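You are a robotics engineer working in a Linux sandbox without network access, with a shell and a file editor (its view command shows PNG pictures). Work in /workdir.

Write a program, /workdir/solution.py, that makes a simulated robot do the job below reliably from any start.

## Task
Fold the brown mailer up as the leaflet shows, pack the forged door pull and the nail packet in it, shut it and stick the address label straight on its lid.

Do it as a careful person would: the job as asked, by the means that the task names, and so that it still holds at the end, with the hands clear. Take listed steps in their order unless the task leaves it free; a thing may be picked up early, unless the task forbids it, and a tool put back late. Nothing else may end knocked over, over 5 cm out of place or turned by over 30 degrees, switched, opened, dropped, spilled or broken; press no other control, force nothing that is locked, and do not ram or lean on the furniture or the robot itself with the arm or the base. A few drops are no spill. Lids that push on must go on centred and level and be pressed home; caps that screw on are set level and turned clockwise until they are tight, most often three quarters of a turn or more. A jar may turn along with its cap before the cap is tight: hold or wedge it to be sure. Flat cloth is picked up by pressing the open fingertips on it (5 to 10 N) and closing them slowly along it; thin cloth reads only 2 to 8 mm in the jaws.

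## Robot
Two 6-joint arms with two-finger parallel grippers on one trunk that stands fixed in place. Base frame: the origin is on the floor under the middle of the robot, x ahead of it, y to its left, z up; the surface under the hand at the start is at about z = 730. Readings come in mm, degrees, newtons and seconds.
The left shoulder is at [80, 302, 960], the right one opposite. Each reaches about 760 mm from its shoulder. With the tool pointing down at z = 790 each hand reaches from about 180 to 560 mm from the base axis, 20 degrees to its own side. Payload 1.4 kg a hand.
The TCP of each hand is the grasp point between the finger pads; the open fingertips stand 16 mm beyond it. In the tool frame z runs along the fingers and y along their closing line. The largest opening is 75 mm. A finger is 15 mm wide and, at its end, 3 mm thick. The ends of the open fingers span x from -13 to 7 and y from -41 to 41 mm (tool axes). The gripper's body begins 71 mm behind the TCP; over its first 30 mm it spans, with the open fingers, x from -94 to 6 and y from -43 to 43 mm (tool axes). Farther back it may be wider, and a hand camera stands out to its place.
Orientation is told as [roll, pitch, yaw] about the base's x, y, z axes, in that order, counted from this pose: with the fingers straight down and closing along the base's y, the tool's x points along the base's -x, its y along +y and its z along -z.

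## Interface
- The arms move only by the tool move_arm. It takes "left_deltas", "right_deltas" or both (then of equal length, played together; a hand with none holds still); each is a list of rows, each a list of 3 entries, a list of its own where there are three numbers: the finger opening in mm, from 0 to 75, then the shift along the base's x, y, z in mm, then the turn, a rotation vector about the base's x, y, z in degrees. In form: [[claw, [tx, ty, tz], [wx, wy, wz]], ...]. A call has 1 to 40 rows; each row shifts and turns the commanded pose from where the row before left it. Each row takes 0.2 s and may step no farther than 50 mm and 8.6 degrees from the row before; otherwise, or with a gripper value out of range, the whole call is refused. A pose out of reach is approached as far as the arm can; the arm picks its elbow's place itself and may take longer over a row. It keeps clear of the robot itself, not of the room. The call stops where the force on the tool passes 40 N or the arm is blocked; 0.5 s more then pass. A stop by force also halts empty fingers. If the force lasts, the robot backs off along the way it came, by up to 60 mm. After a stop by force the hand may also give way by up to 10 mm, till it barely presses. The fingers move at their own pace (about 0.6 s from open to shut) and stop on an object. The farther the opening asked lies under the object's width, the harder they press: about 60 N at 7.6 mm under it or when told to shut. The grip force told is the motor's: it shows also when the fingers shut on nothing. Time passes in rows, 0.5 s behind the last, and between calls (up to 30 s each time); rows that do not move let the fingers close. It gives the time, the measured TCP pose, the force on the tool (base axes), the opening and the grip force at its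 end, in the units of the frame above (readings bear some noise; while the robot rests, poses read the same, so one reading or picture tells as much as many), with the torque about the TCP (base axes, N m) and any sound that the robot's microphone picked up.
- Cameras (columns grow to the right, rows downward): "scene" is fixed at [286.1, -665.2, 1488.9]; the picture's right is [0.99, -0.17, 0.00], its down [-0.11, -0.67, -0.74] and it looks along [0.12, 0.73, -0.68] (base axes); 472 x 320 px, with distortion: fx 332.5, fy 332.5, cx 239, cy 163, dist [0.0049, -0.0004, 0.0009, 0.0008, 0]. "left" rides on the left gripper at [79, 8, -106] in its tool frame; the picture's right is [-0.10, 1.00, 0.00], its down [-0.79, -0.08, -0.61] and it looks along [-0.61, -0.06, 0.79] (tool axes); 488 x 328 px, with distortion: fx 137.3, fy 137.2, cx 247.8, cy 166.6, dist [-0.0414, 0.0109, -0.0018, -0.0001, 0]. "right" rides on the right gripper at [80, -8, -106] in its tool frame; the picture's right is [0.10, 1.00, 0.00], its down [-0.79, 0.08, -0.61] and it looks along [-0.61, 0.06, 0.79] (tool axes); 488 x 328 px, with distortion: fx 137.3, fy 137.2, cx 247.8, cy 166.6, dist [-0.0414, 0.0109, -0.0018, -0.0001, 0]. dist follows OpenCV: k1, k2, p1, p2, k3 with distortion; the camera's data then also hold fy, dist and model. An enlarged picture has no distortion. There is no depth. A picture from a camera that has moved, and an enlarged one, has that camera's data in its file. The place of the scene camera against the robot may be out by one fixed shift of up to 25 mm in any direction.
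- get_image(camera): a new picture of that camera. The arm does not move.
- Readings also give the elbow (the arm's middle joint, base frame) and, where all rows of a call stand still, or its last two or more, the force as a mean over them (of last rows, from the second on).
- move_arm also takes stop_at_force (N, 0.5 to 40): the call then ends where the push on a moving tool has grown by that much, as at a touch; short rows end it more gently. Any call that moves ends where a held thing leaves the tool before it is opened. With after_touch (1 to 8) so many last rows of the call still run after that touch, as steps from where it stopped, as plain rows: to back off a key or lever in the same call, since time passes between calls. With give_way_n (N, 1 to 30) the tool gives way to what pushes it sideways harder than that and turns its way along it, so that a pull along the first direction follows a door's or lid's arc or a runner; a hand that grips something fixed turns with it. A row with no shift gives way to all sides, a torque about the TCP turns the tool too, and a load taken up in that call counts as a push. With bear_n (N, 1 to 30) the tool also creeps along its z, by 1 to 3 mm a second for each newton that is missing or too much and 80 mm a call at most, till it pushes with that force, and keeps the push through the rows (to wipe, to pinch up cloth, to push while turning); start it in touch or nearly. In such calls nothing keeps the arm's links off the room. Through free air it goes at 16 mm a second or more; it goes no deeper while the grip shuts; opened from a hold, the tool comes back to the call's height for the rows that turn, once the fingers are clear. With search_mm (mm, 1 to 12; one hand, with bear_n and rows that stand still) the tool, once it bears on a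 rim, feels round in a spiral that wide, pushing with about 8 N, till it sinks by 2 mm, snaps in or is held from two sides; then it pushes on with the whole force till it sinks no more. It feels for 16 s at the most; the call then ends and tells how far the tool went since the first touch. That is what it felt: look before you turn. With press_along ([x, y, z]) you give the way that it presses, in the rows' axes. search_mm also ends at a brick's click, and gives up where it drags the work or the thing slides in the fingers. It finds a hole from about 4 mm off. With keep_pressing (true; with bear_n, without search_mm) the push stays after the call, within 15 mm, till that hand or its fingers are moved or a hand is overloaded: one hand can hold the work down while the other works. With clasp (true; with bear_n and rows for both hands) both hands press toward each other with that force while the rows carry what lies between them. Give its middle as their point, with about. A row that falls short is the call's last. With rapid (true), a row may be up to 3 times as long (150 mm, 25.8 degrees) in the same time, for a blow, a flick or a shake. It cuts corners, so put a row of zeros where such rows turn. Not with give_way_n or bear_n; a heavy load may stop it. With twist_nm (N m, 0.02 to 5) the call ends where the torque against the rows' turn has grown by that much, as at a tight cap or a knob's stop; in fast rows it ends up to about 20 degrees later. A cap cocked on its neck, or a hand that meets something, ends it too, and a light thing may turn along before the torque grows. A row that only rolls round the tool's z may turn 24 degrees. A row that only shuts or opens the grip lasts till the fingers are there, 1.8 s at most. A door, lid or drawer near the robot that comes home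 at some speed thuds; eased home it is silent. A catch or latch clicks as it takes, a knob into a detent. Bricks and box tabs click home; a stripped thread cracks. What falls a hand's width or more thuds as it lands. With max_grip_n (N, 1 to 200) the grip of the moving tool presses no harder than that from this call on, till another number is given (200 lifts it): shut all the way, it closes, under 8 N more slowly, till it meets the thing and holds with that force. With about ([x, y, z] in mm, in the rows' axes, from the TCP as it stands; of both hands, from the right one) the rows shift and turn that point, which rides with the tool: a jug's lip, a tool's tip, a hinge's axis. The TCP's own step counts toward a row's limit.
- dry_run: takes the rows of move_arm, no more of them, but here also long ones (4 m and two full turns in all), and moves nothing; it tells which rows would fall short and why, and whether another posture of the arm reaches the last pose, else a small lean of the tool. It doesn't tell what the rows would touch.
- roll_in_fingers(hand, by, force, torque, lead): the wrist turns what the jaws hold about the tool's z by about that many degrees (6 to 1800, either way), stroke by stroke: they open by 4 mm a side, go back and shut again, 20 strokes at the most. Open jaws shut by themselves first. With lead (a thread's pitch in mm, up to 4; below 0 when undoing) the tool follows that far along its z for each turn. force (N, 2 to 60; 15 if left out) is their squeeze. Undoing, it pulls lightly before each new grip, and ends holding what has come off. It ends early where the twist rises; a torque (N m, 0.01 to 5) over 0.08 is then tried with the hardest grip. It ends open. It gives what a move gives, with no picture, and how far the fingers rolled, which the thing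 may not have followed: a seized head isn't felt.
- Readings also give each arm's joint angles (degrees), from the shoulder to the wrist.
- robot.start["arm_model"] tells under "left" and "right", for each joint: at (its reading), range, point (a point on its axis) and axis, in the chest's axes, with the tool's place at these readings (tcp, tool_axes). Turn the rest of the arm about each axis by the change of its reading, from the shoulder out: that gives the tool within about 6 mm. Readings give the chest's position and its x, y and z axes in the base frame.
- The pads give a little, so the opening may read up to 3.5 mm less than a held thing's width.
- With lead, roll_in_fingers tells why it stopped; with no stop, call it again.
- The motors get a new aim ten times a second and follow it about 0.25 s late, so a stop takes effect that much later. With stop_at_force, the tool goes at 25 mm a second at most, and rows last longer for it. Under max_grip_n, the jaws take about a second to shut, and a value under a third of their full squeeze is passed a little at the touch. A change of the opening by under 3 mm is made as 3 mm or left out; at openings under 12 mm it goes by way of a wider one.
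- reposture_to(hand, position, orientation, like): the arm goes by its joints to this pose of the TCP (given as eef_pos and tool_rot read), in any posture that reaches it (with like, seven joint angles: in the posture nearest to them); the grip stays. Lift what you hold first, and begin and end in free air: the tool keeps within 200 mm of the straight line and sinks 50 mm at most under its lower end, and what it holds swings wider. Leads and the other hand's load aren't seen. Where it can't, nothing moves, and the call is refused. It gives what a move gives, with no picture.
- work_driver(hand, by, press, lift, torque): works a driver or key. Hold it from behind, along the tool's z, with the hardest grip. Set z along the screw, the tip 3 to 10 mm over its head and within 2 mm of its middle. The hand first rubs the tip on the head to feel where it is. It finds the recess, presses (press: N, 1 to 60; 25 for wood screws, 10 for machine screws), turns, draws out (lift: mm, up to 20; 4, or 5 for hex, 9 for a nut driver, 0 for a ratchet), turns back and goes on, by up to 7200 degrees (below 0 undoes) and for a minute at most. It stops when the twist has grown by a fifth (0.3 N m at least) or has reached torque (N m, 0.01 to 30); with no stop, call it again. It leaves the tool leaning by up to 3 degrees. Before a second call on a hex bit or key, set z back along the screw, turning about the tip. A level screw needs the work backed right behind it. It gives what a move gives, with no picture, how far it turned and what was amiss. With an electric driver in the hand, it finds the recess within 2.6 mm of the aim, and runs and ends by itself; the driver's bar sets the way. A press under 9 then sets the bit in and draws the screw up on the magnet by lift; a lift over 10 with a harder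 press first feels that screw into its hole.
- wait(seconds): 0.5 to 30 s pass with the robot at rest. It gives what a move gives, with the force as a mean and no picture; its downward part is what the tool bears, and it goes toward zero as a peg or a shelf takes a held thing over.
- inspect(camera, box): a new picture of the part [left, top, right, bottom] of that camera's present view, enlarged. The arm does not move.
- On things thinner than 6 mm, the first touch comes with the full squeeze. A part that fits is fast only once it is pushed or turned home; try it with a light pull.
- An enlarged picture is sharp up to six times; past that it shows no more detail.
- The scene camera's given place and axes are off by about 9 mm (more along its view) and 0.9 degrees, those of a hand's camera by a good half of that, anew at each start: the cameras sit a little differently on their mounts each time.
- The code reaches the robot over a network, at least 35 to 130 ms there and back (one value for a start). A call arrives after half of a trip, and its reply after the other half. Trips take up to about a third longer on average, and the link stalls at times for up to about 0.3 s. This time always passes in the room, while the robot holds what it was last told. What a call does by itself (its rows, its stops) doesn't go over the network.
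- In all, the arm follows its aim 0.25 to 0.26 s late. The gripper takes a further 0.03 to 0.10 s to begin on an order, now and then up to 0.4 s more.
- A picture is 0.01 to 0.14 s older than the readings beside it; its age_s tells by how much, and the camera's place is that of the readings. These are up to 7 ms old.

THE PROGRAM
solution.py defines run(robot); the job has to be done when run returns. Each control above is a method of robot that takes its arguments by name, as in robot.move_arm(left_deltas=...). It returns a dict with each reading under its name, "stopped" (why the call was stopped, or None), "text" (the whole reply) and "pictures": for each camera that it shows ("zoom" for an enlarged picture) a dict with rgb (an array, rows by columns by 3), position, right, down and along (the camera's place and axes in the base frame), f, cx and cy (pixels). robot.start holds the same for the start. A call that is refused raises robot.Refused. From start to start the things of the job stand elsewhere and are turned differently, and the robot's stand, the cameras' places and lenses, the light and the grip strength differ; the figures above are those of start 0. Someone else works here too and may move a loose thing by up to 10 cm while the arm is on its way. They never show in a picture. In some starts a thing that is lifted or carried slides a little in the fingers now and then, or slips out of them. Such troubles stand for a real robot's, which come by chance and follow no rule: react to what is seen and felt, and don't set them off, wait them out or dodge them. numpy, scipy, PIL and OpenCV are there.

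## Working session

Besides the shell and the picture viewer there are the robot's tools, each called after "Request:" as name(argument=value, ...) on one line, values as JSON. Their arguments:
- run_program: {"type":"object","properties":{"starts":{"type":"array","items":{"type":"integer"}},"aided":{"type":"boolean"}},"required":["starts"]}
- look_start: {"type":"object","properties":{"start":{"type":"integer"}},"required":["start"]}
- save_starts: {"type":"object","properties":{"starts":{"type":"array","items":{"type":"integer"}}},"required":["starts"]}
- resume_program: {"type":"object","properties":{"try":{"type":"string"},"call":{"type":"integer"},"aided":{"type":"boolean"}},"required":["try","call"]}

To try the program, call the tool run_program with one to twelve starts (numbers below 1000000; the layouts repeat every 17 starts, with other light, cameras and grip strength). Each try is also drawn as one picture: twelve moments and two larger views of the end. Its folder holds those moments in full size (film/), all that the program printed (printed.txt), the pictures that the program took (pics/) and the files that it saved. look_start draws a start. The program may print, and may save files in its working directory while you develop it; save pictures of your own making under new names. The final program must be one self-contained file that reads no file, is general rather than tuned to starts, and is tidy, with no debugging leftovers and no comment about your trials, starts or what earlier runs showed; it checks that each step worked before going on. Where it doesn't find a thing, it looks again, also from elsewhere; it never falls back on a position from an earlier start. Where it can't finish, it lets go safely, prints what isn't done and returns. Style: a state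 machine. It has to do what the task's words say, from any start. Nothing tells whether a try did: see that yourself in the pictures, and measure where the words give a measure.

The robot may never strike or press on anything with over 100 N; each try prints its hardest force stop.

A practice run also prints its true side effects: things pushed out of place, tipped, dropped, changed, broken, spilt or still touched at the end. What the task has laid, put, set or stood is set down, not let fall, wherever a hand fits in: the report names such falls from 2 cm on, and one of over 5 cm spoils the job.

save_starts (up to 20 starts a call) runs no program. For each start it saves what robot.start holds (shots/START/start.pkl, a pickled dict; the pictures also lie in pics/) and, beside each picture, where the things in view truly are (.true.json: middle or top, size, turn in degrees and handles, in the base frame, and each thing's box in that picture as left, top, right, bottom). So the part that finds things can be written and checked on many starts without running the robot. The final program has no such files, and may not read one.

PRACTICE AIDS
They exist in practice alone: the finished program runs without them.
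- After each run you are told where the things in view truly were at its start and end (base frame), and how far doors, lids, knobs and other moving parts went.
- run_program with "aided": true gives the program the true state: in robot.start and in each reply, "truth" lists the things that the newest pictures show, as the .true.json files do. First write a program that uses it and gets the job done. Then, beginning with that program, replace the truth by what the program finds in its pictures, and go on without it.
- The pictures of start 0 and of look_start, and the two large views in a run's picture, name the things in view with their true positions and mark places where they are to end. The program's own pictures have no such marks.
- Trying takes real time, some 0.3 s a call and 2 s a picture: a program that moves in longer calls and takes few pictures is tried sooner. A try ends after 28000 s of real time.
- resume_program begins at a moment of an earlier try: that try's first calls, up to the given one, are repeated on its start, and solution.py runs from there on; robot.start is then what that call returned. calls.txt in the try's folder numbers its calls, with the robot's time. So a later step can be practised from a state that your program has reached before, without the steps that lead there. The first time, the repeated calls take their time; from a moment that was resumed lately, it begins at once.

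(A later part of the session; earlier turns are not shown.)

```bash
cd /workdir && cat src/d_mailer.py src/e_view.py src/f_fit.py src/g_eyes.py
```

```text
# ---------------------------------------------------------------- the mailer

def both(*half):
    return vec(*half, *[(-x, y) for x, y in half[::-1]])


# In its own frame the blank lies flat, x along the long walls and y toward the lid. For each panel: the one
# that it hangs on, the way it points, how far out its hinge lies, and its outline.
Panel = namedtuple('Panel', 'parent way hinge outline')
CARD = 2.6
EAR = vec((85, 57.3), (131, 57.3), (134.7, 61), (134.7, 87), (110.5, 100.7), (85, 103))
PANELS = {
    'base': Panel(None, ZERO, 0, both((88.2, -54), (88.2, 54))),
    'front': Panel('base', vec(0, -1, 0), 54, both((0.1, -94.3), (7.6, -97.4), (10.7, -105), (85, -105), (85, -54))),
    'back': Panel('base', vec(0, 1, 0), 54, both((85, 54), (85, 105))),
    'lid': Panel('back', vec(0, 1, 0), 105, both((77.3, 105), (77.3, 209.5))),
    'tuck': Panel('lid', vec(0, 1, 0), 209.5,
                  both((72.5, 209.5), (72.5, 233), (71, 241), (66.6, 247.4), (60, 251.8), (52.5, 253.3)))}
PANELS.update({
    name + mark: Panel(parent.replace('*', mark), vec(sign, 0, 0), hinge, vec(*outline) * [sign, 1])
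    for sign, mark in ((1, '+'), (-1, '-')) for name, parent, hinge, outline in (
        ('front ear', 'front', 85, EAR * [1, -1]), ('back ear', 'back', 85, EAR),
        ('wing', 'lid', 77.3, [(77.3, 107.3), (85, 109), (97.5, 118), (108, 132), (118.7, 151), (118.7, 187.5),
                               (77.3, 201.5)]),
        ('outer', 'base', 88.2, [(88.2, -55.3), (139.4, -55.3), (139.4, 55.3), (88.2, 55.3)]),
        ('top', 'outer*', 139.4, [(139.4, -51.3), (146, -51), (146, 51), (139.4, 51.3)]),
        ('inner', 'top*', 146, [(146, -51), (195, -48), (195, 48), (146, 51)]))})
NAMES = list(PANELS)
# A shape is the mailer's x, y and yaw, and then the angle of each hinge.
AT = {name: index for index, name in enumerate(['x', 'y', 'yaw', *NAMES[1:]])}


def shape_of(**values):
    return vec(*[values.get(name, 0) for name in AT])


def frames(shape):
    """Axes and origins of all panels: they take points of the flat blank, z from the card's middle, into the room."""
    R = [Rz(shape[..., 2])]
    t = [shape[..., :3] * [1, 1, 0] + (TABLE + CARD / 2) * UP]
    for name in NAMES[1:]:
        parent, way, hinge, _ = PANELS[name]
        k = NAMES.index(parent)
        R.append(R[k] @ about(np.cross(way, UP), shape[..., AT[name]]))
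        t.append(t[k] + (R[k] - R[-1]) @ (hinge * way))
    return np.stack(R, -3), np.stack(t, -2)


def placed(shape, panels, points):
    R, t = frames(shape)
    return apply(R[..., panels, :, :], points) + t[..., panels, :]


def folded(panel, points, angles):
    """Where points of one panel lie in the mailer's frame at these hinge angles."""
    return placed(shape_of(**angles), NAMES.index(panel), np.asarray(points, float)) - TABLE * UP


def panel_at(points):
    """The panel that each point of the flat blank lies on, or -1."""
    cells = np.clip(np.rint(2 * points[..., :2]).astype(int) + 600, 0, 1199)
    return PLAN[cells[..., 1], cells[..., 0]]


def plan_of_panels():
    plan = np.full((1200, 1200), -1, np.int16)
    for index, panel in enumerate(PANELS.values()):
        cv2.fillPoly(plan, [np.rint(2 * panel.outline + 600).astype(np.int32)], index)
    return plan


def rim_of_panels(step):
    """Points along the panels' edges: their panel, their place, and the way out of the panel."""
    rim = []
    for index, panel in enumerate(PANELS.values()):
        corners = np.c_[panel.outline, np.zeros(len(panel.outline))]
        for a, b in zip(corners, np.roll(corners, -1, 0)):
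            count, out = int(norm(b - a) / step + 0.2), unit(np.cross(b - a, UP))
            out *= -1 if panel_at((a + b) / 2 + 1.5 * out) == index else 1
            rim += [(index, a + (b - a) * (k + 0.5) / count, out) for k in range(count)]
    return [np.array(column) for column in zip(*rim)]


PLAN = plan_of_panels()
RIM_PANEL, RIM, RIM_OUT = rim_of_panels(6)
RIM_NEXT = panel_at(RIM + 3 * RIM_OUT)
FACE = grid(span(200, 8), span(260, 8) + 3, [0])
FACE = FACE[panel_at(FACE) >= 0]
FACE_PANEL = panel_at(FACE)


# ---------------------------------------------------------------- pictures

class View:
    """A picture, with the camera's place, the doubt in it, and how far each pixel sees before it meets the robot.
    A nudge is a shift and a turn of the camera."""

    def __init__(self, picture, camera, rig):
        self.camera, self.rgb = camera, picture['rgb']
        self.focus, self.centre = vec(picture['f'], picture.get('fy', picture['f'])), vec(picture['cx'], picture['cy'])
        self.distortion = vec(*picture.get('dist', [0] * 5))
        self.position, self.axes = vec(*picture['position']), vec(picture['right'], picture['down'], picture['along']).T
        if camera in HANDS:
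            p, R = rig.read(camera)
            self.joints, self.position, self.axes = rig.joints(camera), (self.position - p) @ R, R.T @ self.axes
        self.mount = self.position, turn(turn_of(self.axes))
        self.arms = {h: (rig.joints(h), rig.width(h)) for h in HANDS}
        self.load = ZERO
        self.doubt = self.depth = self.card = None
        red, green, blue = np.log(cv2.GaussianBlur(self.rgb.astype(np.float32), (0, 0), 0.8) + 2).transpose(2, 0, 1)
        self.light, self.red, self.yellow = (red + green) / 2, red - green, green - blue
        self.gloom = np.percentile(self.light, 90) - 1.5

    def pixels(self, points, nudge=np.zeros(6)):
        seen = (points - self.position - nudge[..., None, :3]) @ (turn(nudge[..., 3:]) @ self.axes)
        x, y = (np.where(seen[..., 2] > 0.35 * norm(seen), seen[..., k], 1e4) / np.maximum(seen[..., 2], 1)
                for k in (0, 1))
        k1, k2, p1, p2, _ = self.distortion
        r2 = np.minimum(x * x + y * y, 9)
        scale = 1 + r2 * (k1 + k2 * r2) + 2 * (p1 * y.clip(-3, 3) + p2 * x.clip(-3, 3))
        return np.stack([x * scale + p2 * r2, y * scale + p1 * r2], -1) * self.focus + self.centre

    def rays(self, pixels):
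        flat = cv2.undistortPoints(((pixels - self.centre) / self.focus).reshape(-1, 1, 2), np.eye(3), self.distortion)
        return unit(np.c_[flat[:, 0], np.ones(len(flat))] @ self.axes.T).reshape(*pixels.shape[:-1], 3)

    def mask(self, centres, radii):
        rows, columns = self.light.shape
        rays = self.rays(grid(np.arange(1.5, rows, 4), np.arange(1.5, columns, 4))[:, ::-1])
        along = rays @ (centres - self.position).T
        meets = (along > 0) & (norm(centres - self.position) ** 2 - along ** 2 < radii ** 2)
        depth = np.where(meets, along, 1e4).min(1).reshape(-1, len(np.arange(1.5, columns, 4)))
        self.depth = cv2.resize(depth.astype(np.float32), (columns, rows), interpolation=cv2.INTER_NEAREST)

    def tint(self, wood):
        """Tells card from wood by colour: about 1 on card, and 0 or less on wood and all else."""
        red, yellow = self.red - wood[0], self.yellow - wood[1]
        brown = np.clip((0.6 * red + 0.5 * yellow) / 0.068, -0.1, 1.25)
        self.card = (brown * np.clip((0.13 - abs(0.83 * red - 0.55 * yellow)) / 0.06, 0, 1)).astype(np.float32)


def sample(image, pixels):
    """An image's values at these pixels; not a number outside it."""
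    at = pixels.reshape(-1, 2).clip(-9, 9999).astype(np.float32)
    at = np.r_[at, np.zeros((-len(at) % 1024 + 1024, 2), np.float32)].reshape(-1, 1024, 2)
    values = cv2.remap(image, at, None, cv2.INTER_LINEAR, borderValue=[np.nan] * 4)
    return values.reshape(-1, *image.shape[2:])[:pixels.size // 2].reshape(*pixels.shape[:-1], *image.shape[2:])


# ---------------------------------------------------------------- finding the mailer in pictures

# Points on the mailer's edges that one view shows: which of RIM they are, their place on the flat blank, the way
# out across the edge as the view sees it, and whether more card lies behind them.
Edges = namedtuple('Edges', 'index flat across backed')


def first_panel(origin, targets, R, t, skip):
    """The nearest panel, but for `skip`, on the ray through each target, and how far behind the target it lies."""
    start, way = apply(inverse(R), origin - t), np.einsum('pji,nj->npi', R, unit(targets - origin))
    far = -start[:, 2] / np.where(abs(way[..., 2]) < 1e-6, 1e-6, way[..., 2])
    panels = np.arange(len(R))
    meets = (panel_at((start + far[..., None] * way).clip(-999, 999)) == panels) & (far > 0) & (panels != skip[:, None])
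    far = np.where(meets, far, np.inf)
    return far.argmin(1), far.min(1) - norm(targets - origin)


def edges_of(view, shape, anywhere=False):
    R, t = frames(shape)
    own = R[RIM_PANEL]
    points, out, normal = apply(own, RIM) + t[RIM_PANEL], apply(own, RIM_OUT), own[..., 2]
    sight, far = unit(points - view.position), norm(points - view.position)
    across = unit(np.cross(np.cross(normal, out), sight))
    across *= np.where(dot(across, out) < 0, -1, 1)[:, None]
    face = CARD / 2 * np.clip(8 * dot(across, normal), -1, 1)[:, None]
    gap = np.maximum(2.5, 2 * far / view.focus[0])[:, None]
    _, cover = first_panel(view.position, points - 1.5 * out, R, t, RIM_PANEL)
    behind, depth = first_panel(view.position, points + face * normal + gap * across, R, t, RIM_PANEL)
    backed = np.isfinite(depth)
    flush = backed & (abs(dot(normal, R[behind, :, 2])) > cos(25)) & (depth * abs(dot(sight, normal)) < 6)
    flush |= (RIM_NEXT >= 0) & (norm(apply(R[RIM_NEXT], RIM + 8 * RIM_OUT) + t[RIM_NEXT] - points - 8 * out) < 3.5)
    shown = (cover > -1) & (depth > -3 * gap[:, 0]) & ~flush
    shown &= anywhere | (sample(view.depth, view.pixels(points)) > far + 15)
    shown &= norm(np.cross(np.cross(normal, out), sight)) > 0.25
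    return Edges(np.nonzero(shown)[0], (RIM + face * UP)[shown], across[shown], backed[shown])


def edge_strength(view, points, edges, nudge, reach):
    """How much each point's surroundings look like its edge, at offsets across it of up to about `reach` mm."""
    at, far = view.pixels(points, nudge), norm(points - view.position)
    along = unit(view.pixels(points + np.cross(edges.across, unit(points - view.position)), nudge) - at)
    normal = along[:, ::-1] * [1, -1]
    normal *= np.sign(dot(normal, view.pixels(points + edges.across, nudge) - at))[:, None]
    reach = np.clip(reach * view.focus[0] / np.median(far), 2.5, 40)
    step = max(0.5, reach / 14)
    offsets = span(reach + 8 * step, step)
    line = at[:, None] + offsets[:, None] * normal[:, None]
    card, light = (sum(sample(image, line + k * step * along[:, None]) for k in (-3, 0, 3)) / 3
                   for image in (view.card, view.light))
    card[~(sample(view.depth, line) > far[:, None] - 10)] = np.nan
    fall, shade = (-6.3 * ndimage.gaussian_filter1d(values, 2.5, order=1, truncate=2.4) for values in (card, light))
    on_card = ndimage.minimum_filter1d(np.nan_to_num(card), 7) > 0.35
    strength = np.where(edges.backed[:, None], abs(shade) / 0.16 * on_card, fall)
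    strength[np.isnan(fall)] = np.nan
    return at, normal, offsets[6:-6], strength[:, 6:-6]


def match(view, shape, nudge, reach):
    """Pairs the edges that a view should show with those that it does; a miss has no offset."""
    edges = edges_of(view, shape)
    if len(edges.index) < 3:
        return None
    at, normal, offsets, strength = edge_strength(view, placed(shape, RIM_PANEL[edges.index], edges.flat), edges,
                                                  nudge, reach)
    open_to_view = np.isfinite(strength[:, len(offsets) // 2]) & (sample(view.light, at - 2 * normal) > view.gloom)
    strength = np.nan_to_num(strength)
    before, here, after = strength[:, :-2], strength[:, 1:-1], strength[:, 2:]
    merit = np.where((here >= before) & (here > after) & (before > 0) & (after > 0) & (here > 0.35),
                     np.minimum(here, 1) * (1 - 0.6 * (offsets[1:-1] / offsets[-1]) ** 2), 0)
    best = np.arange(len(at)), merit.argmax(1)
    vertex = (before - after)[best] / np.minimum(2 * (before - 2 * here + after)[best], -1e-6)
    offset = np.where(merit[best] > 0, offsets[1:-1][best[1]] + vertex * (offsets[1] - offsets[0]), np.nan)
    keep = open_to_view | np.isfinite(offset)
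    return Edges(*[column[keep] for column in edges]), (at + offset[:, None] * normal)[keep], normal[keep]


class Fit:
    """The mailer's shape, and a nudge for each view, that lay its edges on those in the pictures.
    `spread` tells how far each entry of the shape may be from the guess."""

    def __init__(self, views, guess, spread, reach):
        self.views, self.guess, self.free = views, guess, np.nonzero(spread)[0]
        count = len(self.free)
        self.prior = np.diag(np.r_[spread[self.free] ** -2.0, np.zeros(6 * len(views))])
        self.slots = [np.arange(6) + count + 6 * k for k in range(len(views))]
        for view, slot in zip(views, self.slots):
            self.prior[np.ix_(slot, slot)] = np.linalg.inv(view.doubt)
        self.change, self.shape, self.nudges = np.zeros(len(self.prior)), guess.copy(), np.zeros((len(views), 6))
        while True:
            self.matches = [match(view, self.shape, nudge, reach) for view, nudge in zip(views, self.nudges)]
            for _ in range(3):
                self.improve(reach)
            if reach < 3:
                break
            reach *= 0.75
        self.doubt = np.zeros(len(guess))
        self.doubt[self.free] = np.sqrt(np.diag(np.linalg.inv(self.evidence + self.prior)))[:count]

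    def improve(self, reach):
        count = len(self.free)
        self.evidence, pull = np.zeros_like(self.prior), self.prior @ self.change
        self.expected, self.found = np.zeros((2, len(self.views), len(NAMES)))
        shapes = self.shape + 0.05 * np.r_[np.zeros((1, len(self.shape))), np.eye(len(self.shape))[self.free]]
        for k, (view, nudge, pairs) in enumerate(zip(self.views, self.nudges, self.matches)):
            if pairs is None:
                continue
            edges, targets, normal = pairs
            points = placed(shapes, RIM_PANEL[edges.index], edges.flat)
            miss = dot(np.r_[view.pixels(points, nudge), view.pixels(points[0], nudge + 0.05 * np.eye(6))] - targets,
                       normal)
            slope, miss = np.nan_to_num(miss[1:] - miss[0]).T / 0.05, np.nan_to_num(miss[0], nan=999)
            scale = view.focus[0] / norm(points[0] - view.position)
            noise = np.hypot(0.7, 0.6 * scale) * np.where(edges.backed, 1.5, 1)
            trust = 1 / (1 + (miss / np.maximum(noise, reach * scale / 5)) ** 2) ** 1.5
            weight = trust / (2 * noise) ** 2 / max(1, reach / 4)
            slot = np.r_[np.arange(count), self.slots[k]]
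            self.evidence[np.ix_(slot, slot)] += slope.T @ (slope * weight[:, None])
            pull[slot] += slope.T @ (weight * miss)
            self.expected[k], self.found[k] = (np.bincount(RIM_PANEL[edges.index], values, len(NAMES))
                                               for values in (None, abs(miss) < 1.5 * noise))
        self.change -= np.linalg.solve(self.evidence + self.prior, pull)
        self.shape[self.free] = self.guess[self.free] + self.change[:count]
        self.nudges = self.change[count:].reshape(-1, 6)

    def share(self):
        """The part of the expected edges that was found."""
        return self.found.sum() / max(self.expected.sum(), 1)


def search(views, shape, moves, width):
    """Scores shifts and turns of the whole mailer by how far card lies inside its outline and none outside."""
    score, yaws = np.zeros(len(moves)), np.unique(moves[:, 2])
    for view in views:
        edges = edges_of(view, shape, anywhere=True)
        pick = np.nonzero(~edges.backed)[0]
        pick = pick[::len(pick) // 90 + 1]
        points = placed(shape, RIM_PANEL[edges.index[pick]], edges.flat[pick]) - shape[:3] * [1, 1, 0]
        blur = cv2.GaussianBlur(view.card, (0, 0), 0.4 * width * view.focus[0] / norm(
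            view.position - vec(*shape[:2], TABLE)))
        blur[view.depth < 1e4] = np.nan
        for yaw in yaws:
            rows = moves[:, 2] == yaw
            origins = (shape[:3] + moves[rows])[:, None] * [1, 1, 0]
            inside, outside = (sample(blur, view.pixels(origins + (points + k * edges.across[pick]) @ Rz(yaw).T))
                               for k in (-width, width))
            score[rows] += np.nan_to_num(np.minimum(inside, 1 - outside) - 0.25).sum(1)
    return score


# ---------------------------------------------------------------- the cameras, and what is wrong with the arms

# The unknowns of the calibration: both arms' errors, the scene camera's nudge, and the flat blank's pose.
PART = {'left': slice(0, 30), 'right': slice(30, 60), 'scene': slice(60, 66), 'blank': slice(66, 69)}
USUAL = np.r_[USUAL_ERRORS, USUAL_ERRORS, np.zeros(9)]
SPREAD = np.r_[ERROR_SPREAD, ERROR_SPREAD, [14] * 3, [0.8] * 3, 25, 25, 5]
BENCH = grid(np.arange(280, 580, 12), np.arange(-400, 450, 12), [TABLE])


class Eyes:
    """Takes pictures and knows from where. The flat blank is the pattern on which arms and cameras are measured."""

    def __init__(self, rig):
        self.rig, self.wood, self.discord = rig, {}, {}
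        self.unknowns, self.covariance = USUAL.copy(), np.diag(SPREAD ** 2)

    def camera_pose(self, view, unknowns):
        errors, (position, axes) = unknowns[..., PART[view.camera]], view.mount
        if view.camera == 'scene':
            return position + errors[..., :3], turn(errors[..., 3:]) @ axes
        p, R = self.rig.arms[view.camera].truly(view.joints, errors, view.load)
        return p + apply(R, position + errors[..., MOUNT][..., :3]), R @ turn(errors[..., MOUNT][..., 3:]) @ axes

    def looseness(self, view):
        """The doubt that stays in a camera's place: the play in its arm's joints, and their give under a load."""
        doubt = np.diag([0.35] * 3 + [0.04] * 3) ** 2
        if view.camera == 'scene':
            return doubt
        arm = self.rig.arms[view.camera]
        _, _, A, P = arm.forward(view.joints)
        slack = abs(arm.errors[PLAY]) * (abs(arm.torques(view.joints)[0]) < 0.08)
        joints = vec(0.05, 0.06, 0.06, 0.12, 0.12, 0.25) * (3 if view.load.any() else 1) + slack
        moves = np.c_[np.radians(np.cross(A, view.position - P)), A] * joints[:, None]
        return doubt + moves.T @ moves

    def locate(self, view):
        """Gives a view its camera's true place and marks what the robot hides."""
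        view.position, view.axes = self.camera_pose(view, self.unknowns)
        view.doubt = self.looseness(view)
        centres, radii = [], []
        for hand, (q, width) in view.arms.items():
            arm = self.rig.arms[hand]
            q = arm.bent(q, arm.errors, view.load if hand == view.camera else ZERO)
            P = arm.forward(q)[3]
            centres += [arm.cover(q, width), np.linspace(P[1], P[2], 7), np.linspace(P[2], P[3], 7)]
            radii += [RADII + (2 if hand == view.camera else 6), np.full(14, 48)]
        centres, radii = np.concatenate(centres), np.concatenate(radii)
        apart = norm(centres - view.position) > radii + 45
        view.mask(centres[apart], radii[apart])
        if view.camera not in self.wood:
            self.wood[view.camera] = self.wood_colour([view], BENCH)
        view.tint(self.wood[view.camera])
        return view

    @staticmethod
    def wood_colour(views, points):
        colours = np.concatenate([sample(np.dstack([view.red, view.yellow, view.depth]), view.pixels(points))
                                  for view in views])
        colours = colours[(colours[:, 2] > 9000) & (colours[:, 1] > 0.1), :2]
        if len(colours) < 20:
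            return vec(0.16, 0.26)
        near = norm(colours[::7, None] - colours) < 0.02
        return colours[near[near.sum(1).argmax()]].mean(0)

    def take(self, camera):
        return self.locate(View(self.rig.robot.get_image(camera=camera)['pictures'][camera], camera, self.rig))

    def on_blank(self, view):
        """A camera's pose in the blank's frame, and its slopes by the unknowns."""
        unknowns = self.unknowns + 0.01 * np.r_[np.zeros((1, len(USUAL))), np.eye(len(USUAL))]
        position, axes = self.camera_pose(view, unknowns)
        blank = unknowns[:, PART['blank']]
        back = Rz(-blank[:, 2])
        position, axes = apply(back, position - blank * [1, 1, 0]), back @ axes
        return position[0], axes[0], np.c_[position[1:] - position[0], turn_of(axes[1:] @ axes[0].T)].T / 0.01

    def flat(self):
        return np.r_[self.unknowns[PART['blank']], np.zeros(len(AT) - 3)]

    def find_blank(self, views):
        """Searches the whole bench for the flat blank; gives the view that shows it best."""
        guess = shape_of(x=380, y=40)
        moves = grid(span(210, 14), span(240, 14), np.arange(-180, 180, 6))
        scores = [search([view], guess, moves, 14) for view in views]
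        best = np.argmax([score.max() for score in scores])
        self.unknowns[PART['blank']] = guess[:3] + moves[scores[best].argmax()]
        return views[best]

    def sight(self, view, covariance):
        """Measures a camera's pose on the blank; gives it with its doubt, or None."""
        to_blank = np.kron(np.eye(2), Rz(-self.flat()[2]))
        slopes = to_blank.T @ self.on_blank(view)[2]
        loose = self.locate(view).doubt
        view.doubt = 4 * loose + slopes @ covariance @ slopes.T
        sweep = np.c_[np.eye(3), np.radians(np.cross(UP * (TABLE - view.position[2]), np.eye(3)))]
        reach = np.clip(6 + 1.6 * np.sqrt(np.trace(sweep @ view.doubt @ sweep.T)), 8, 45)
        fit = Fit([view], self.flat(), np.zeros(len(AT)), reach)
        if fit.found.sum() < 25 or fit.share() < 0.5:
            return None
        nudge, evidence = fit.nudges[0], fit.evidence + np.diag([1e-4] * 3 + [1e-3] * 3)
        return (to_blank[:3, :3] @ (view.position + nudge[:3] - self.flat()[:3] * [1, 1, 0]),
                to_blank[:3, :3] @ turn(nudge[3:]) @ view.axes, to_blank @ (np.linalg.inv(evidence) + loose) @ to_blank.T)

    def adjust(self, sightings, mean, prior, rounds):
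        """Sets the unknowns by the sightings and by what was known before; gives their covariance."""
        for step in range(rounds):
            information, pull = prior, prior @ (self.unknowns - mean)
            for view, (position, axes, doubt) in sightings.items():
                at, turned, slopes = self.on_blank(view)
                miss, weight = np.r_[at - position, turn_of(turned @ axes.T)], np.linalg.inv(doubt)
                self.discord[view] = miss @ weight @ miss
                weight /= np.sqrt(1 + self.discord[view] / 10) if step else 1
                information, pull = information + slopes.T @ weight @ slopes, pull + slopes.T @ weight @ miss
            self.unknowns = self.unknowns - np.linalg.solve(information, pull)
        self.adopt(self.unknowns)
        return np.linalg.inv(information)

    def adopt(self, unknowns):
        self.unknowns = unknowns
        for hand in HANDS:
            self.rig.arms[hand].errors = unknowns[PART[hand]]

    def calibrate(self, views, least):
        """Measures each view on the blank in turn, and then all once more. What it finds is kept only if
        at least so many views of each hand agree."""
        first = self.find_blank([view for view in views if view.position[2] > TABLE + 330])
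        mean, covariance = self.unknowns.copy(), self.covariance.copy()
        covariance[-3:], covariance[:, -3:] = 0, 0
        covariance[-3:, -3:] = np.diag(SPREAD[-3:] ** 2)
        prior, sightings, self.discord = np.linalg.inv(covariance), {}, {}
        order = sorted(views, key=lambda view: (view is not first, view.camera == 'scene', -view.position[2]))
        for view in order:
            sighting = self.sight(view, covariance)
            if sighting:
                sightings[view] = sighting
                covariance = self.adjust(sightings, mean, prior, 2)
        sightings = {view: self.sight(view, covariance) for view in order}
        sightings = {view: sighting for view, sighting in sightings.items() if sighting}
        covariance = self.adjust(sightings, mean, prior, 4)
        if all(sum(view.camera == hand and self.discord[view] < 20 for view in sightings) >= least for hand in HANDS):
            self.covariance, self.sightings = covariance, sightings
            return True
        self.adopt(mean)
        return False
```

```bash
cd /workdir && cat dev/env.py dev/h.py dev/x_survey.py dev/cal.py dev/mock.py
```

```text
"""offline environment: exec this"""
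import pickle, json, glob, os, sys, time
for f in sorted(glob.glob('/workdir/src/*.py')): exec(compile(open(f).read(), f, 'exec'))
from PIL import Image, ImageDraw
np.set_printoptions(precision=1, suppress=True, linewidth=200)
def start_of(n): return pickle.load(open(f'/workdir/shots/{n}/start.pkl','rb'))
def truth_of(n):
    T={}
    for c in ['scene','left','right']:
        for t in json.load(open(f'/workdir/shots/{n}/pics/000_{c}.true.json'))['things']: T[t['name']]=t
    return T
def montage(ims,cols,path='/workdir/v/m.png',scale=1):
    w=int(max(i.shape[1] for i in ims)*scale); h=int(max(i.shape[0] for i in ims)*scale); W=Image.new('RGB',(w*min(cols,len(ims)),h*((len(ims)+cols-1)//cols)))
    for k,i in enumerate(ims): W.paste(Image.fromarray(i).resize((int(i.shape[1]*scale),int(i.shape[0]*scale)),Image.LANCZOS),((k%cols)*w,(k//cols)*h))
    W.save(path)
class Fake:
    def __init__(s,start): s.start=start
def survey_log(n): return pickle.load(open(glob.glob(f'/workdir/runs/07[23]_start{n}/log.pkl')[0],'rb'))
SURVEYED=[n for n in range(17) if n!=9]
def views_of(L,rig,eyes):
    V=[]
    for l in L: rig.state=l['state']; V.append(eyes.locate(View(l['pic'],l['cam'],rig)))
    return V
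def draw(view,shape,nudge=np.zeros(6),pairs=None,text='',up=1,img=None):
    im=cv2.resize(view.rgb if img is None else img,None,fx=up,fy=up,interpolation=cv2.INTER_CUBIC); e=edges_of(view,shape); uv=view.pixels(placed(shape,RIM_PANEL[e.index],e.flat),nudge)
    for p,b in zip(uv,e.backed): cv2.circle(im,tuple(np.rint((p+.5)*up-.5).astype(int)),int(up>1),(0,255,255) if b else (0,255,0),-1)
    if pairs is not None:
        for p in pairs[1]:
            if np.isfinite(p).all(): cv2.circle(im,tuple(np.rint((p+.5)*up-.5).astype(int)),0,(255,0,0),-1)
    cv2.putText(im,text,(3,14),0,.5,(255,255,0),1); return im
def surveyed(n):
    L=survey_log(n); rig=Rig(Fake(start_of(n))); eyes=Eyes(rig); eyes.unknowns,eyes.wood=pickle.load(open(f'/workdir/v/cal{n}.pkl','rb')); eyes.adopt(eyes.unknowns)
    T=L[-1]['all']; t=T['brown mailer']; A=Place(t['centre'],t['yaw']); B=Place(eyes.flat()[:2],eyes.flat()[2])
    truth={k:Place(B.world(A.local(T[k]['centre']))[:2],T[k]['yaw']+B.yaw-A.yaw) for k in('forged door pull','nail packet','address label')}
    return rig,eyes,views_of(L,rig,eyes),truth


# ================= dev harness (not part of the final program) =================
import pickle, traceback, os, time
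np.set_printoptions(precision=1, suppress=True, linewidth=200)
class Pk(pickle.Pickler):
    def persistent_id(s, o):
        if isinstance(o, Spy): return '@'
        if isinstance(o, type) and globals().get(o.__name__) is o: return o.__name__
class Unpk(pickle.Unpickler):
    spy = None
    def persistent_load(s, k): return s.spy if k == '@' else globals()[k]
def short(name): return name.replace('brown mailer ', '')
class Spy:
    def __init__(s, robot):
        s.r = robot; s.start = robot.start; s.Refused = robot.Refused; s.n = 0; s.truth = {}; s.log = []; s.last = robot.start; s.tag = ''; s.note(robot.start); s.out = open('trace.txt', 'w')
    def note(s, r):
        for t in r.get('truth', []): s.truth[short(t['name'])] = t
    def __getattr__(s, name):
        f = getattr(s.r, name)
        def call(**k):
            s.n += 1; r = f(**k)
            if r.get('pictures'):
                s.note(r); s.log.append(dict(n=s.n, tag=s.tag, cam=k.get('camera'), pic=list(r['pictures'].values())[0], truth=r.get('truth'), all=dict(s.truth), state={a: b for a, b in s.last.items() if a not in ('pictures', 'truth', 'text', 'arm_model')}))
            elif 't' in r:
                s.last = r; fr = [f for f in traceback.extract_stack() if f.filename == traceback.extract_stack()[-1].filename and JOB0 < f.lineno < JOB1]
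                print(s.n, f"{r['t']:.0f}s", name, '/'.join(f'{f.name}:{f.lineno - JOB0}' for f in fr[-2:]), *[f"{h[0]}F{np.round(r[h + '_wrist_force']).astype(int)} g{r[h + '_gripper_width']}" for h in HANDS], r.get('heard', ''), r['stopped'] or '', file=s.out, flush=True)
            return r
        return call
def log(*a): print(*a, file=SPY.out, flush=True)
def save(job, state):
    with open(f'ck_{SPY.n}.pkl', 'wb') as f: Pk(f).dump(dict(job=job, state=state, n=SPY.n, truth=SPY.truth, start={k: v for k, v in SPY.start.items() if k != 'truth'}))
    log(f'== {state} @{SPY.n} cpu {time.process_time() - T0:.0f}')
def load(path, spy=None):
    with open(path, 'rb') as f: u = Unpk(f); u.spy = spy; return u.load()
def run(robot):
    global SPY, T0
    SPY = spy = Spy(robot); T0 = time.process_time(); w0 = time.time(); state = None
    try:
        if RESUME:
            ck = load(f'/workdir/runs/{RESUME[0]}/ck_{RESUME[1]}.pkl', spy); job, state = ck['job'], ck['state']
            spy.n, spy.truth, spy.start = ck['n'], ck['truth'], ck['start']; spy.last = job.rig.state
            for f in os.listdir(f'/workdir/runs/{RESUME[0]}'):
                if f.startswith('ck_') and int(f[3:-4]) <= spy.n: open(f, 'wb').write(open(f'/workdir/runs/{RESUME[0]}/{f}', 'rb').read())
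        else:
            job = Job(spy); state = job.FIRST
        while state and state != STOP:
            save(job, state); spy.tag = state; state = job.step(state)
        save(job, state)
    except Exception as e:
        t = ''.join(traceback.format_exception(e)[-3:]) if not isinstance(e, Trouble) else f'TROUBLE #{spy.n} {state}: {e} {[(f.name, f.lineno - JOB0) for f in traceback.extract_tb(e.__traceback__) if JOB0 < f.lineno < JOB1]}'
        print(t); log(t)
    finally:
        print(f'{state} @{spy.n} cpu {time.process_time() - T0:.0f} wall {time.time() - w0:.0f}'); pickle.dump(spy.log, open('log.pkl', 'wb'))
SURVEY = [(330, 170, 290, -20, 0, 180), (400, 330, 290, -15, 0, 100), (360, 300, 160, -35, 45, -135), (360, 240, 130, -10, 30, -90), (380, 60, 160, -20, 50, -120), (280, -40, 240, -40, 20, -165), (420, -40, 130, -50, -20, -165),
  (380, 80, 130, -5, -15, 120), (440, 20, 160, -15, 50, 30), (260, 100, 160, 25, 55, 135)]
def aloft(hand, x, y, z, ahead, aside, cam, claw=75):
    s = SIDE[hand]
    return Place((0, 0), 0).goal((x, s * y, z), lean=(ahead, s * aside), cam=s * cam, claw=claw)
class Job:
    FIRST = 'survey'
    def __init__(s, robot): s.rig = Rig(robot)
    def step(s, state): return getattr(s, state)()
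    def survey(s):
        rig = s.rig
        g = grid(np.arange(150, 800, 20), np.arange(-600, 620, 20), [0]); g[:, 2] = TABLE + np.maximum(np.where(g[:, 1] < -40, 80, 35), (g[:, 0] - 540) * 2).clip(0, 330); rig.obstacles = cKDTree(g)
        rig.travel('right', aloft('right', *SURVEY[1]))
        for h in HANDS:
            for spec in SURVEY[::SIDE[h]]:
                rig.travel(h, aloft(h, *spec)); rig.robot.get_image(camera=h)
            rig.travel(h, aloft(h, 330, 480, 220, -10, 0, 120)); rig.robot.get_image(camera=h); rig.robot.get_image(camera='scene')
exec(open('/workdir/dev/env.py').read())
from multiprocessing import Pool
def one(n):
    L=survey_log(n); rig=Rig(Fake(start_of(n))); eyes=Eyes(rig); t=L[-1]['all']['brown mailer']; t0=time.time()
    order=[0,21]+[k for k in range(24) if k not in(0,21)]; V=views_of([L[k] for k in order],rig,eyes); V=[V[order.index(k)] for k in range(24)]
    ok=eyes.calibrate(V,3); b=eyes.flat()[:3]; A={v:eyes.discord[v] for v in eyes.sightings}
    pickle.dump((eyes.unknowns,eyes.wood),open(f'/workdir/v/cal{n}.pkl','wb'))
    if len(sys.argv)==2: montage([draw(eyes.locate(v),eyes.flat(),text=f'{A.get(v,-1):.0f}') for v in V],6,scale=.6)
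    o=f"{n:2d} {time.time()-t0:.0f}s err {np.r_[b[:2]-t['centre'][:2],wrap(b[2]-t['yaw'])]} "+' '.join(f'{A[v]:2.0f}' if v in A else ' -' for v in V)
    sp=np.r_[SPREAD[:-3]*1.5,.3,.3,.3]; C=eyes.adjust(eyes.sightings,np.r_[USUAL[:-3],t['centre'][:2],b[2]+wrap(t['yaw']-b[2])],np.diag(sp**-2.),5)
    return o,eyes.unknowns,np.sqrt(np.diag(C))
R=Pool(2).map(one,[int(a) for a in sys.argv[1:]] or SURVEYED)
for r in R: print(r[0])
np.set_printoptions(precision=2)
U=np.array([r[1] for r in R]); S=np.array([r[2] for r in R])
for nm,sl in dict(OFFSET=OFFSET,SAG=SAG,PLAY=PLAY,ROOT=ROOT,MOUNT=MOUNT).items():
    X=np.r_[U[:,:30][:,sl],U[:,30:60][:,sl]]; print(nm,'mean',X[:16].mean(0),X[16:].mean(0),'sd',X.std(0),'post',S[:,:30][:,sl].mean(0))
print('scene',U[:,60:66].mean(0),U[:,60:66].std(0),S[:,60:66].mean(0))
"""kinematic dry check of solution.py: python3 dev/mock.py START"""
import sys,pickle,json,os,numpy as np,runpy,io,contextlib,traceback
G=runpy.run_path('/workdir/solution.py'); G=G['run'].__globals__
class Refused(Exception): pass
class Mock:
    Refused=Refused
    def __init__(s,n):
        s.start=pickle.load(open(f'/workdir/shots/{n}/start.pkl','rb')); T={}
        for c in['scene','left','right']:
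            for t in json.load(open(f'/workdir/shots/{n}/pics/000_{c}.true.json'))['things']: T[t['name']]=t
        s.A={h:G['Arm'](s.start,h) for h in G['HANDS']}; s.pics=s.start['pictures']; s.n=0
        if G['RESUME']:
            ck=G['load'](f"/workdir/runs/{G['RESUME'][0]}/ck_{G['RESUME'][1]}.pkl"); T=ck['truth']; rig=ck['job'].rig; s.start.update(rig.state); s.P=dict(rig.command); s.n=ck['n']
        else: s.P={h:(np.array(s.start[h+'_eef_pos']),G['Rotation'].from_euler('xyz',s.start[h+'_tool_rot'],degrees=True).as_matrix()@G['DOWN']) for h in s.A}
        s.start['truth']=list(T.values()); s.r={k:v for k,v in s.start.items() if k!='arm_model'}; s.r['pictures']={}
    def move_arm(s,**k):
        s.r=dict(s.r); s.n+=1; H=[h for h in s.A if k.get(h+'_deltas')]; n=len(k[H[0]+'_deltas']); assert 1<=n<=40; bad={}
        for i in range(n):
            for h in H:
                c,d,w=k[h+'_deltas'][i]; assert 0<=c<=75 and np.linalg.norm(d)<=50.001 and np.linalg.norm(w)<=8.6,(c,d,w)
                s.P[h]=(s.P[h][0]+d,G['turn'](w)@s.P[h][1]); s.r[h+'_gripper_width']=max(c,2)
            S={h:s.A[h].solve(*s.P[h]) for h in s.A}; R=G['RADII']; B={h:s.A[h].cover(S[h][0],s.r[h+'_gripper_width']) for h in s.A}
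            v={'gap':(G['norm'](B['left'][:,None]-B['right'])-R[:,None]-R).min()+8}
            for h in H: v['room '+h]=S[h][1]-3; v['body '+h]=(B[h][:,0]-R+1000*(B[h][:,2]>980)).min()-160
            for a,b in v.items():
                if b<0 and b<bad.get(a,(0,))[0]: bad[a]=(round(b),S[a.split()[-1]][0].round() if 'room' in a else '')
        if bad: print('MOCK',s.n,[(f.name,f.lineno-G['JOB0']) for f in traceback.extract_stack() if f.filename.endswith('solution.py') and G['JOB0']<f.lineno<G['JOB1'] and f.name!='step'],bad,file=sys.stderr)
        for h in H:
            p,R=s.P[h]; s.r[h+'_eef_pos']=p.tolist(); s.r[h+'_tool_rot']=G['Rotation'].from_matrix(R@G['DOWN']).as_euler('xyz',degrees=True).tolist(); s.r[h+'_wrist_force']=[0,0,14]
        s.r['t']+=.6+.2*n; return s.r
    def wait(s,seconds): s.n+=1; s.r['t']+=seconds; return s.r
    def get_image(s,camera): s.n+=1; return {'pictures':{camera:s.pics[camera]},'truth':s.start['truth']}
    def inspect(s,camera,box): s.n+=1; return {'pictures':{'zoom':s.pics[camera]},'truth':s.start['truth']}
os.makedirs('/tmp/mock',exist_ok=True); os.chdir('/tmp/mock')
for n in sys.argv[1:]:
    m=Mock(int(n)); G['run'](m); print('mock',n,m.n,'calls',round(m.r['t']),'s')
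```

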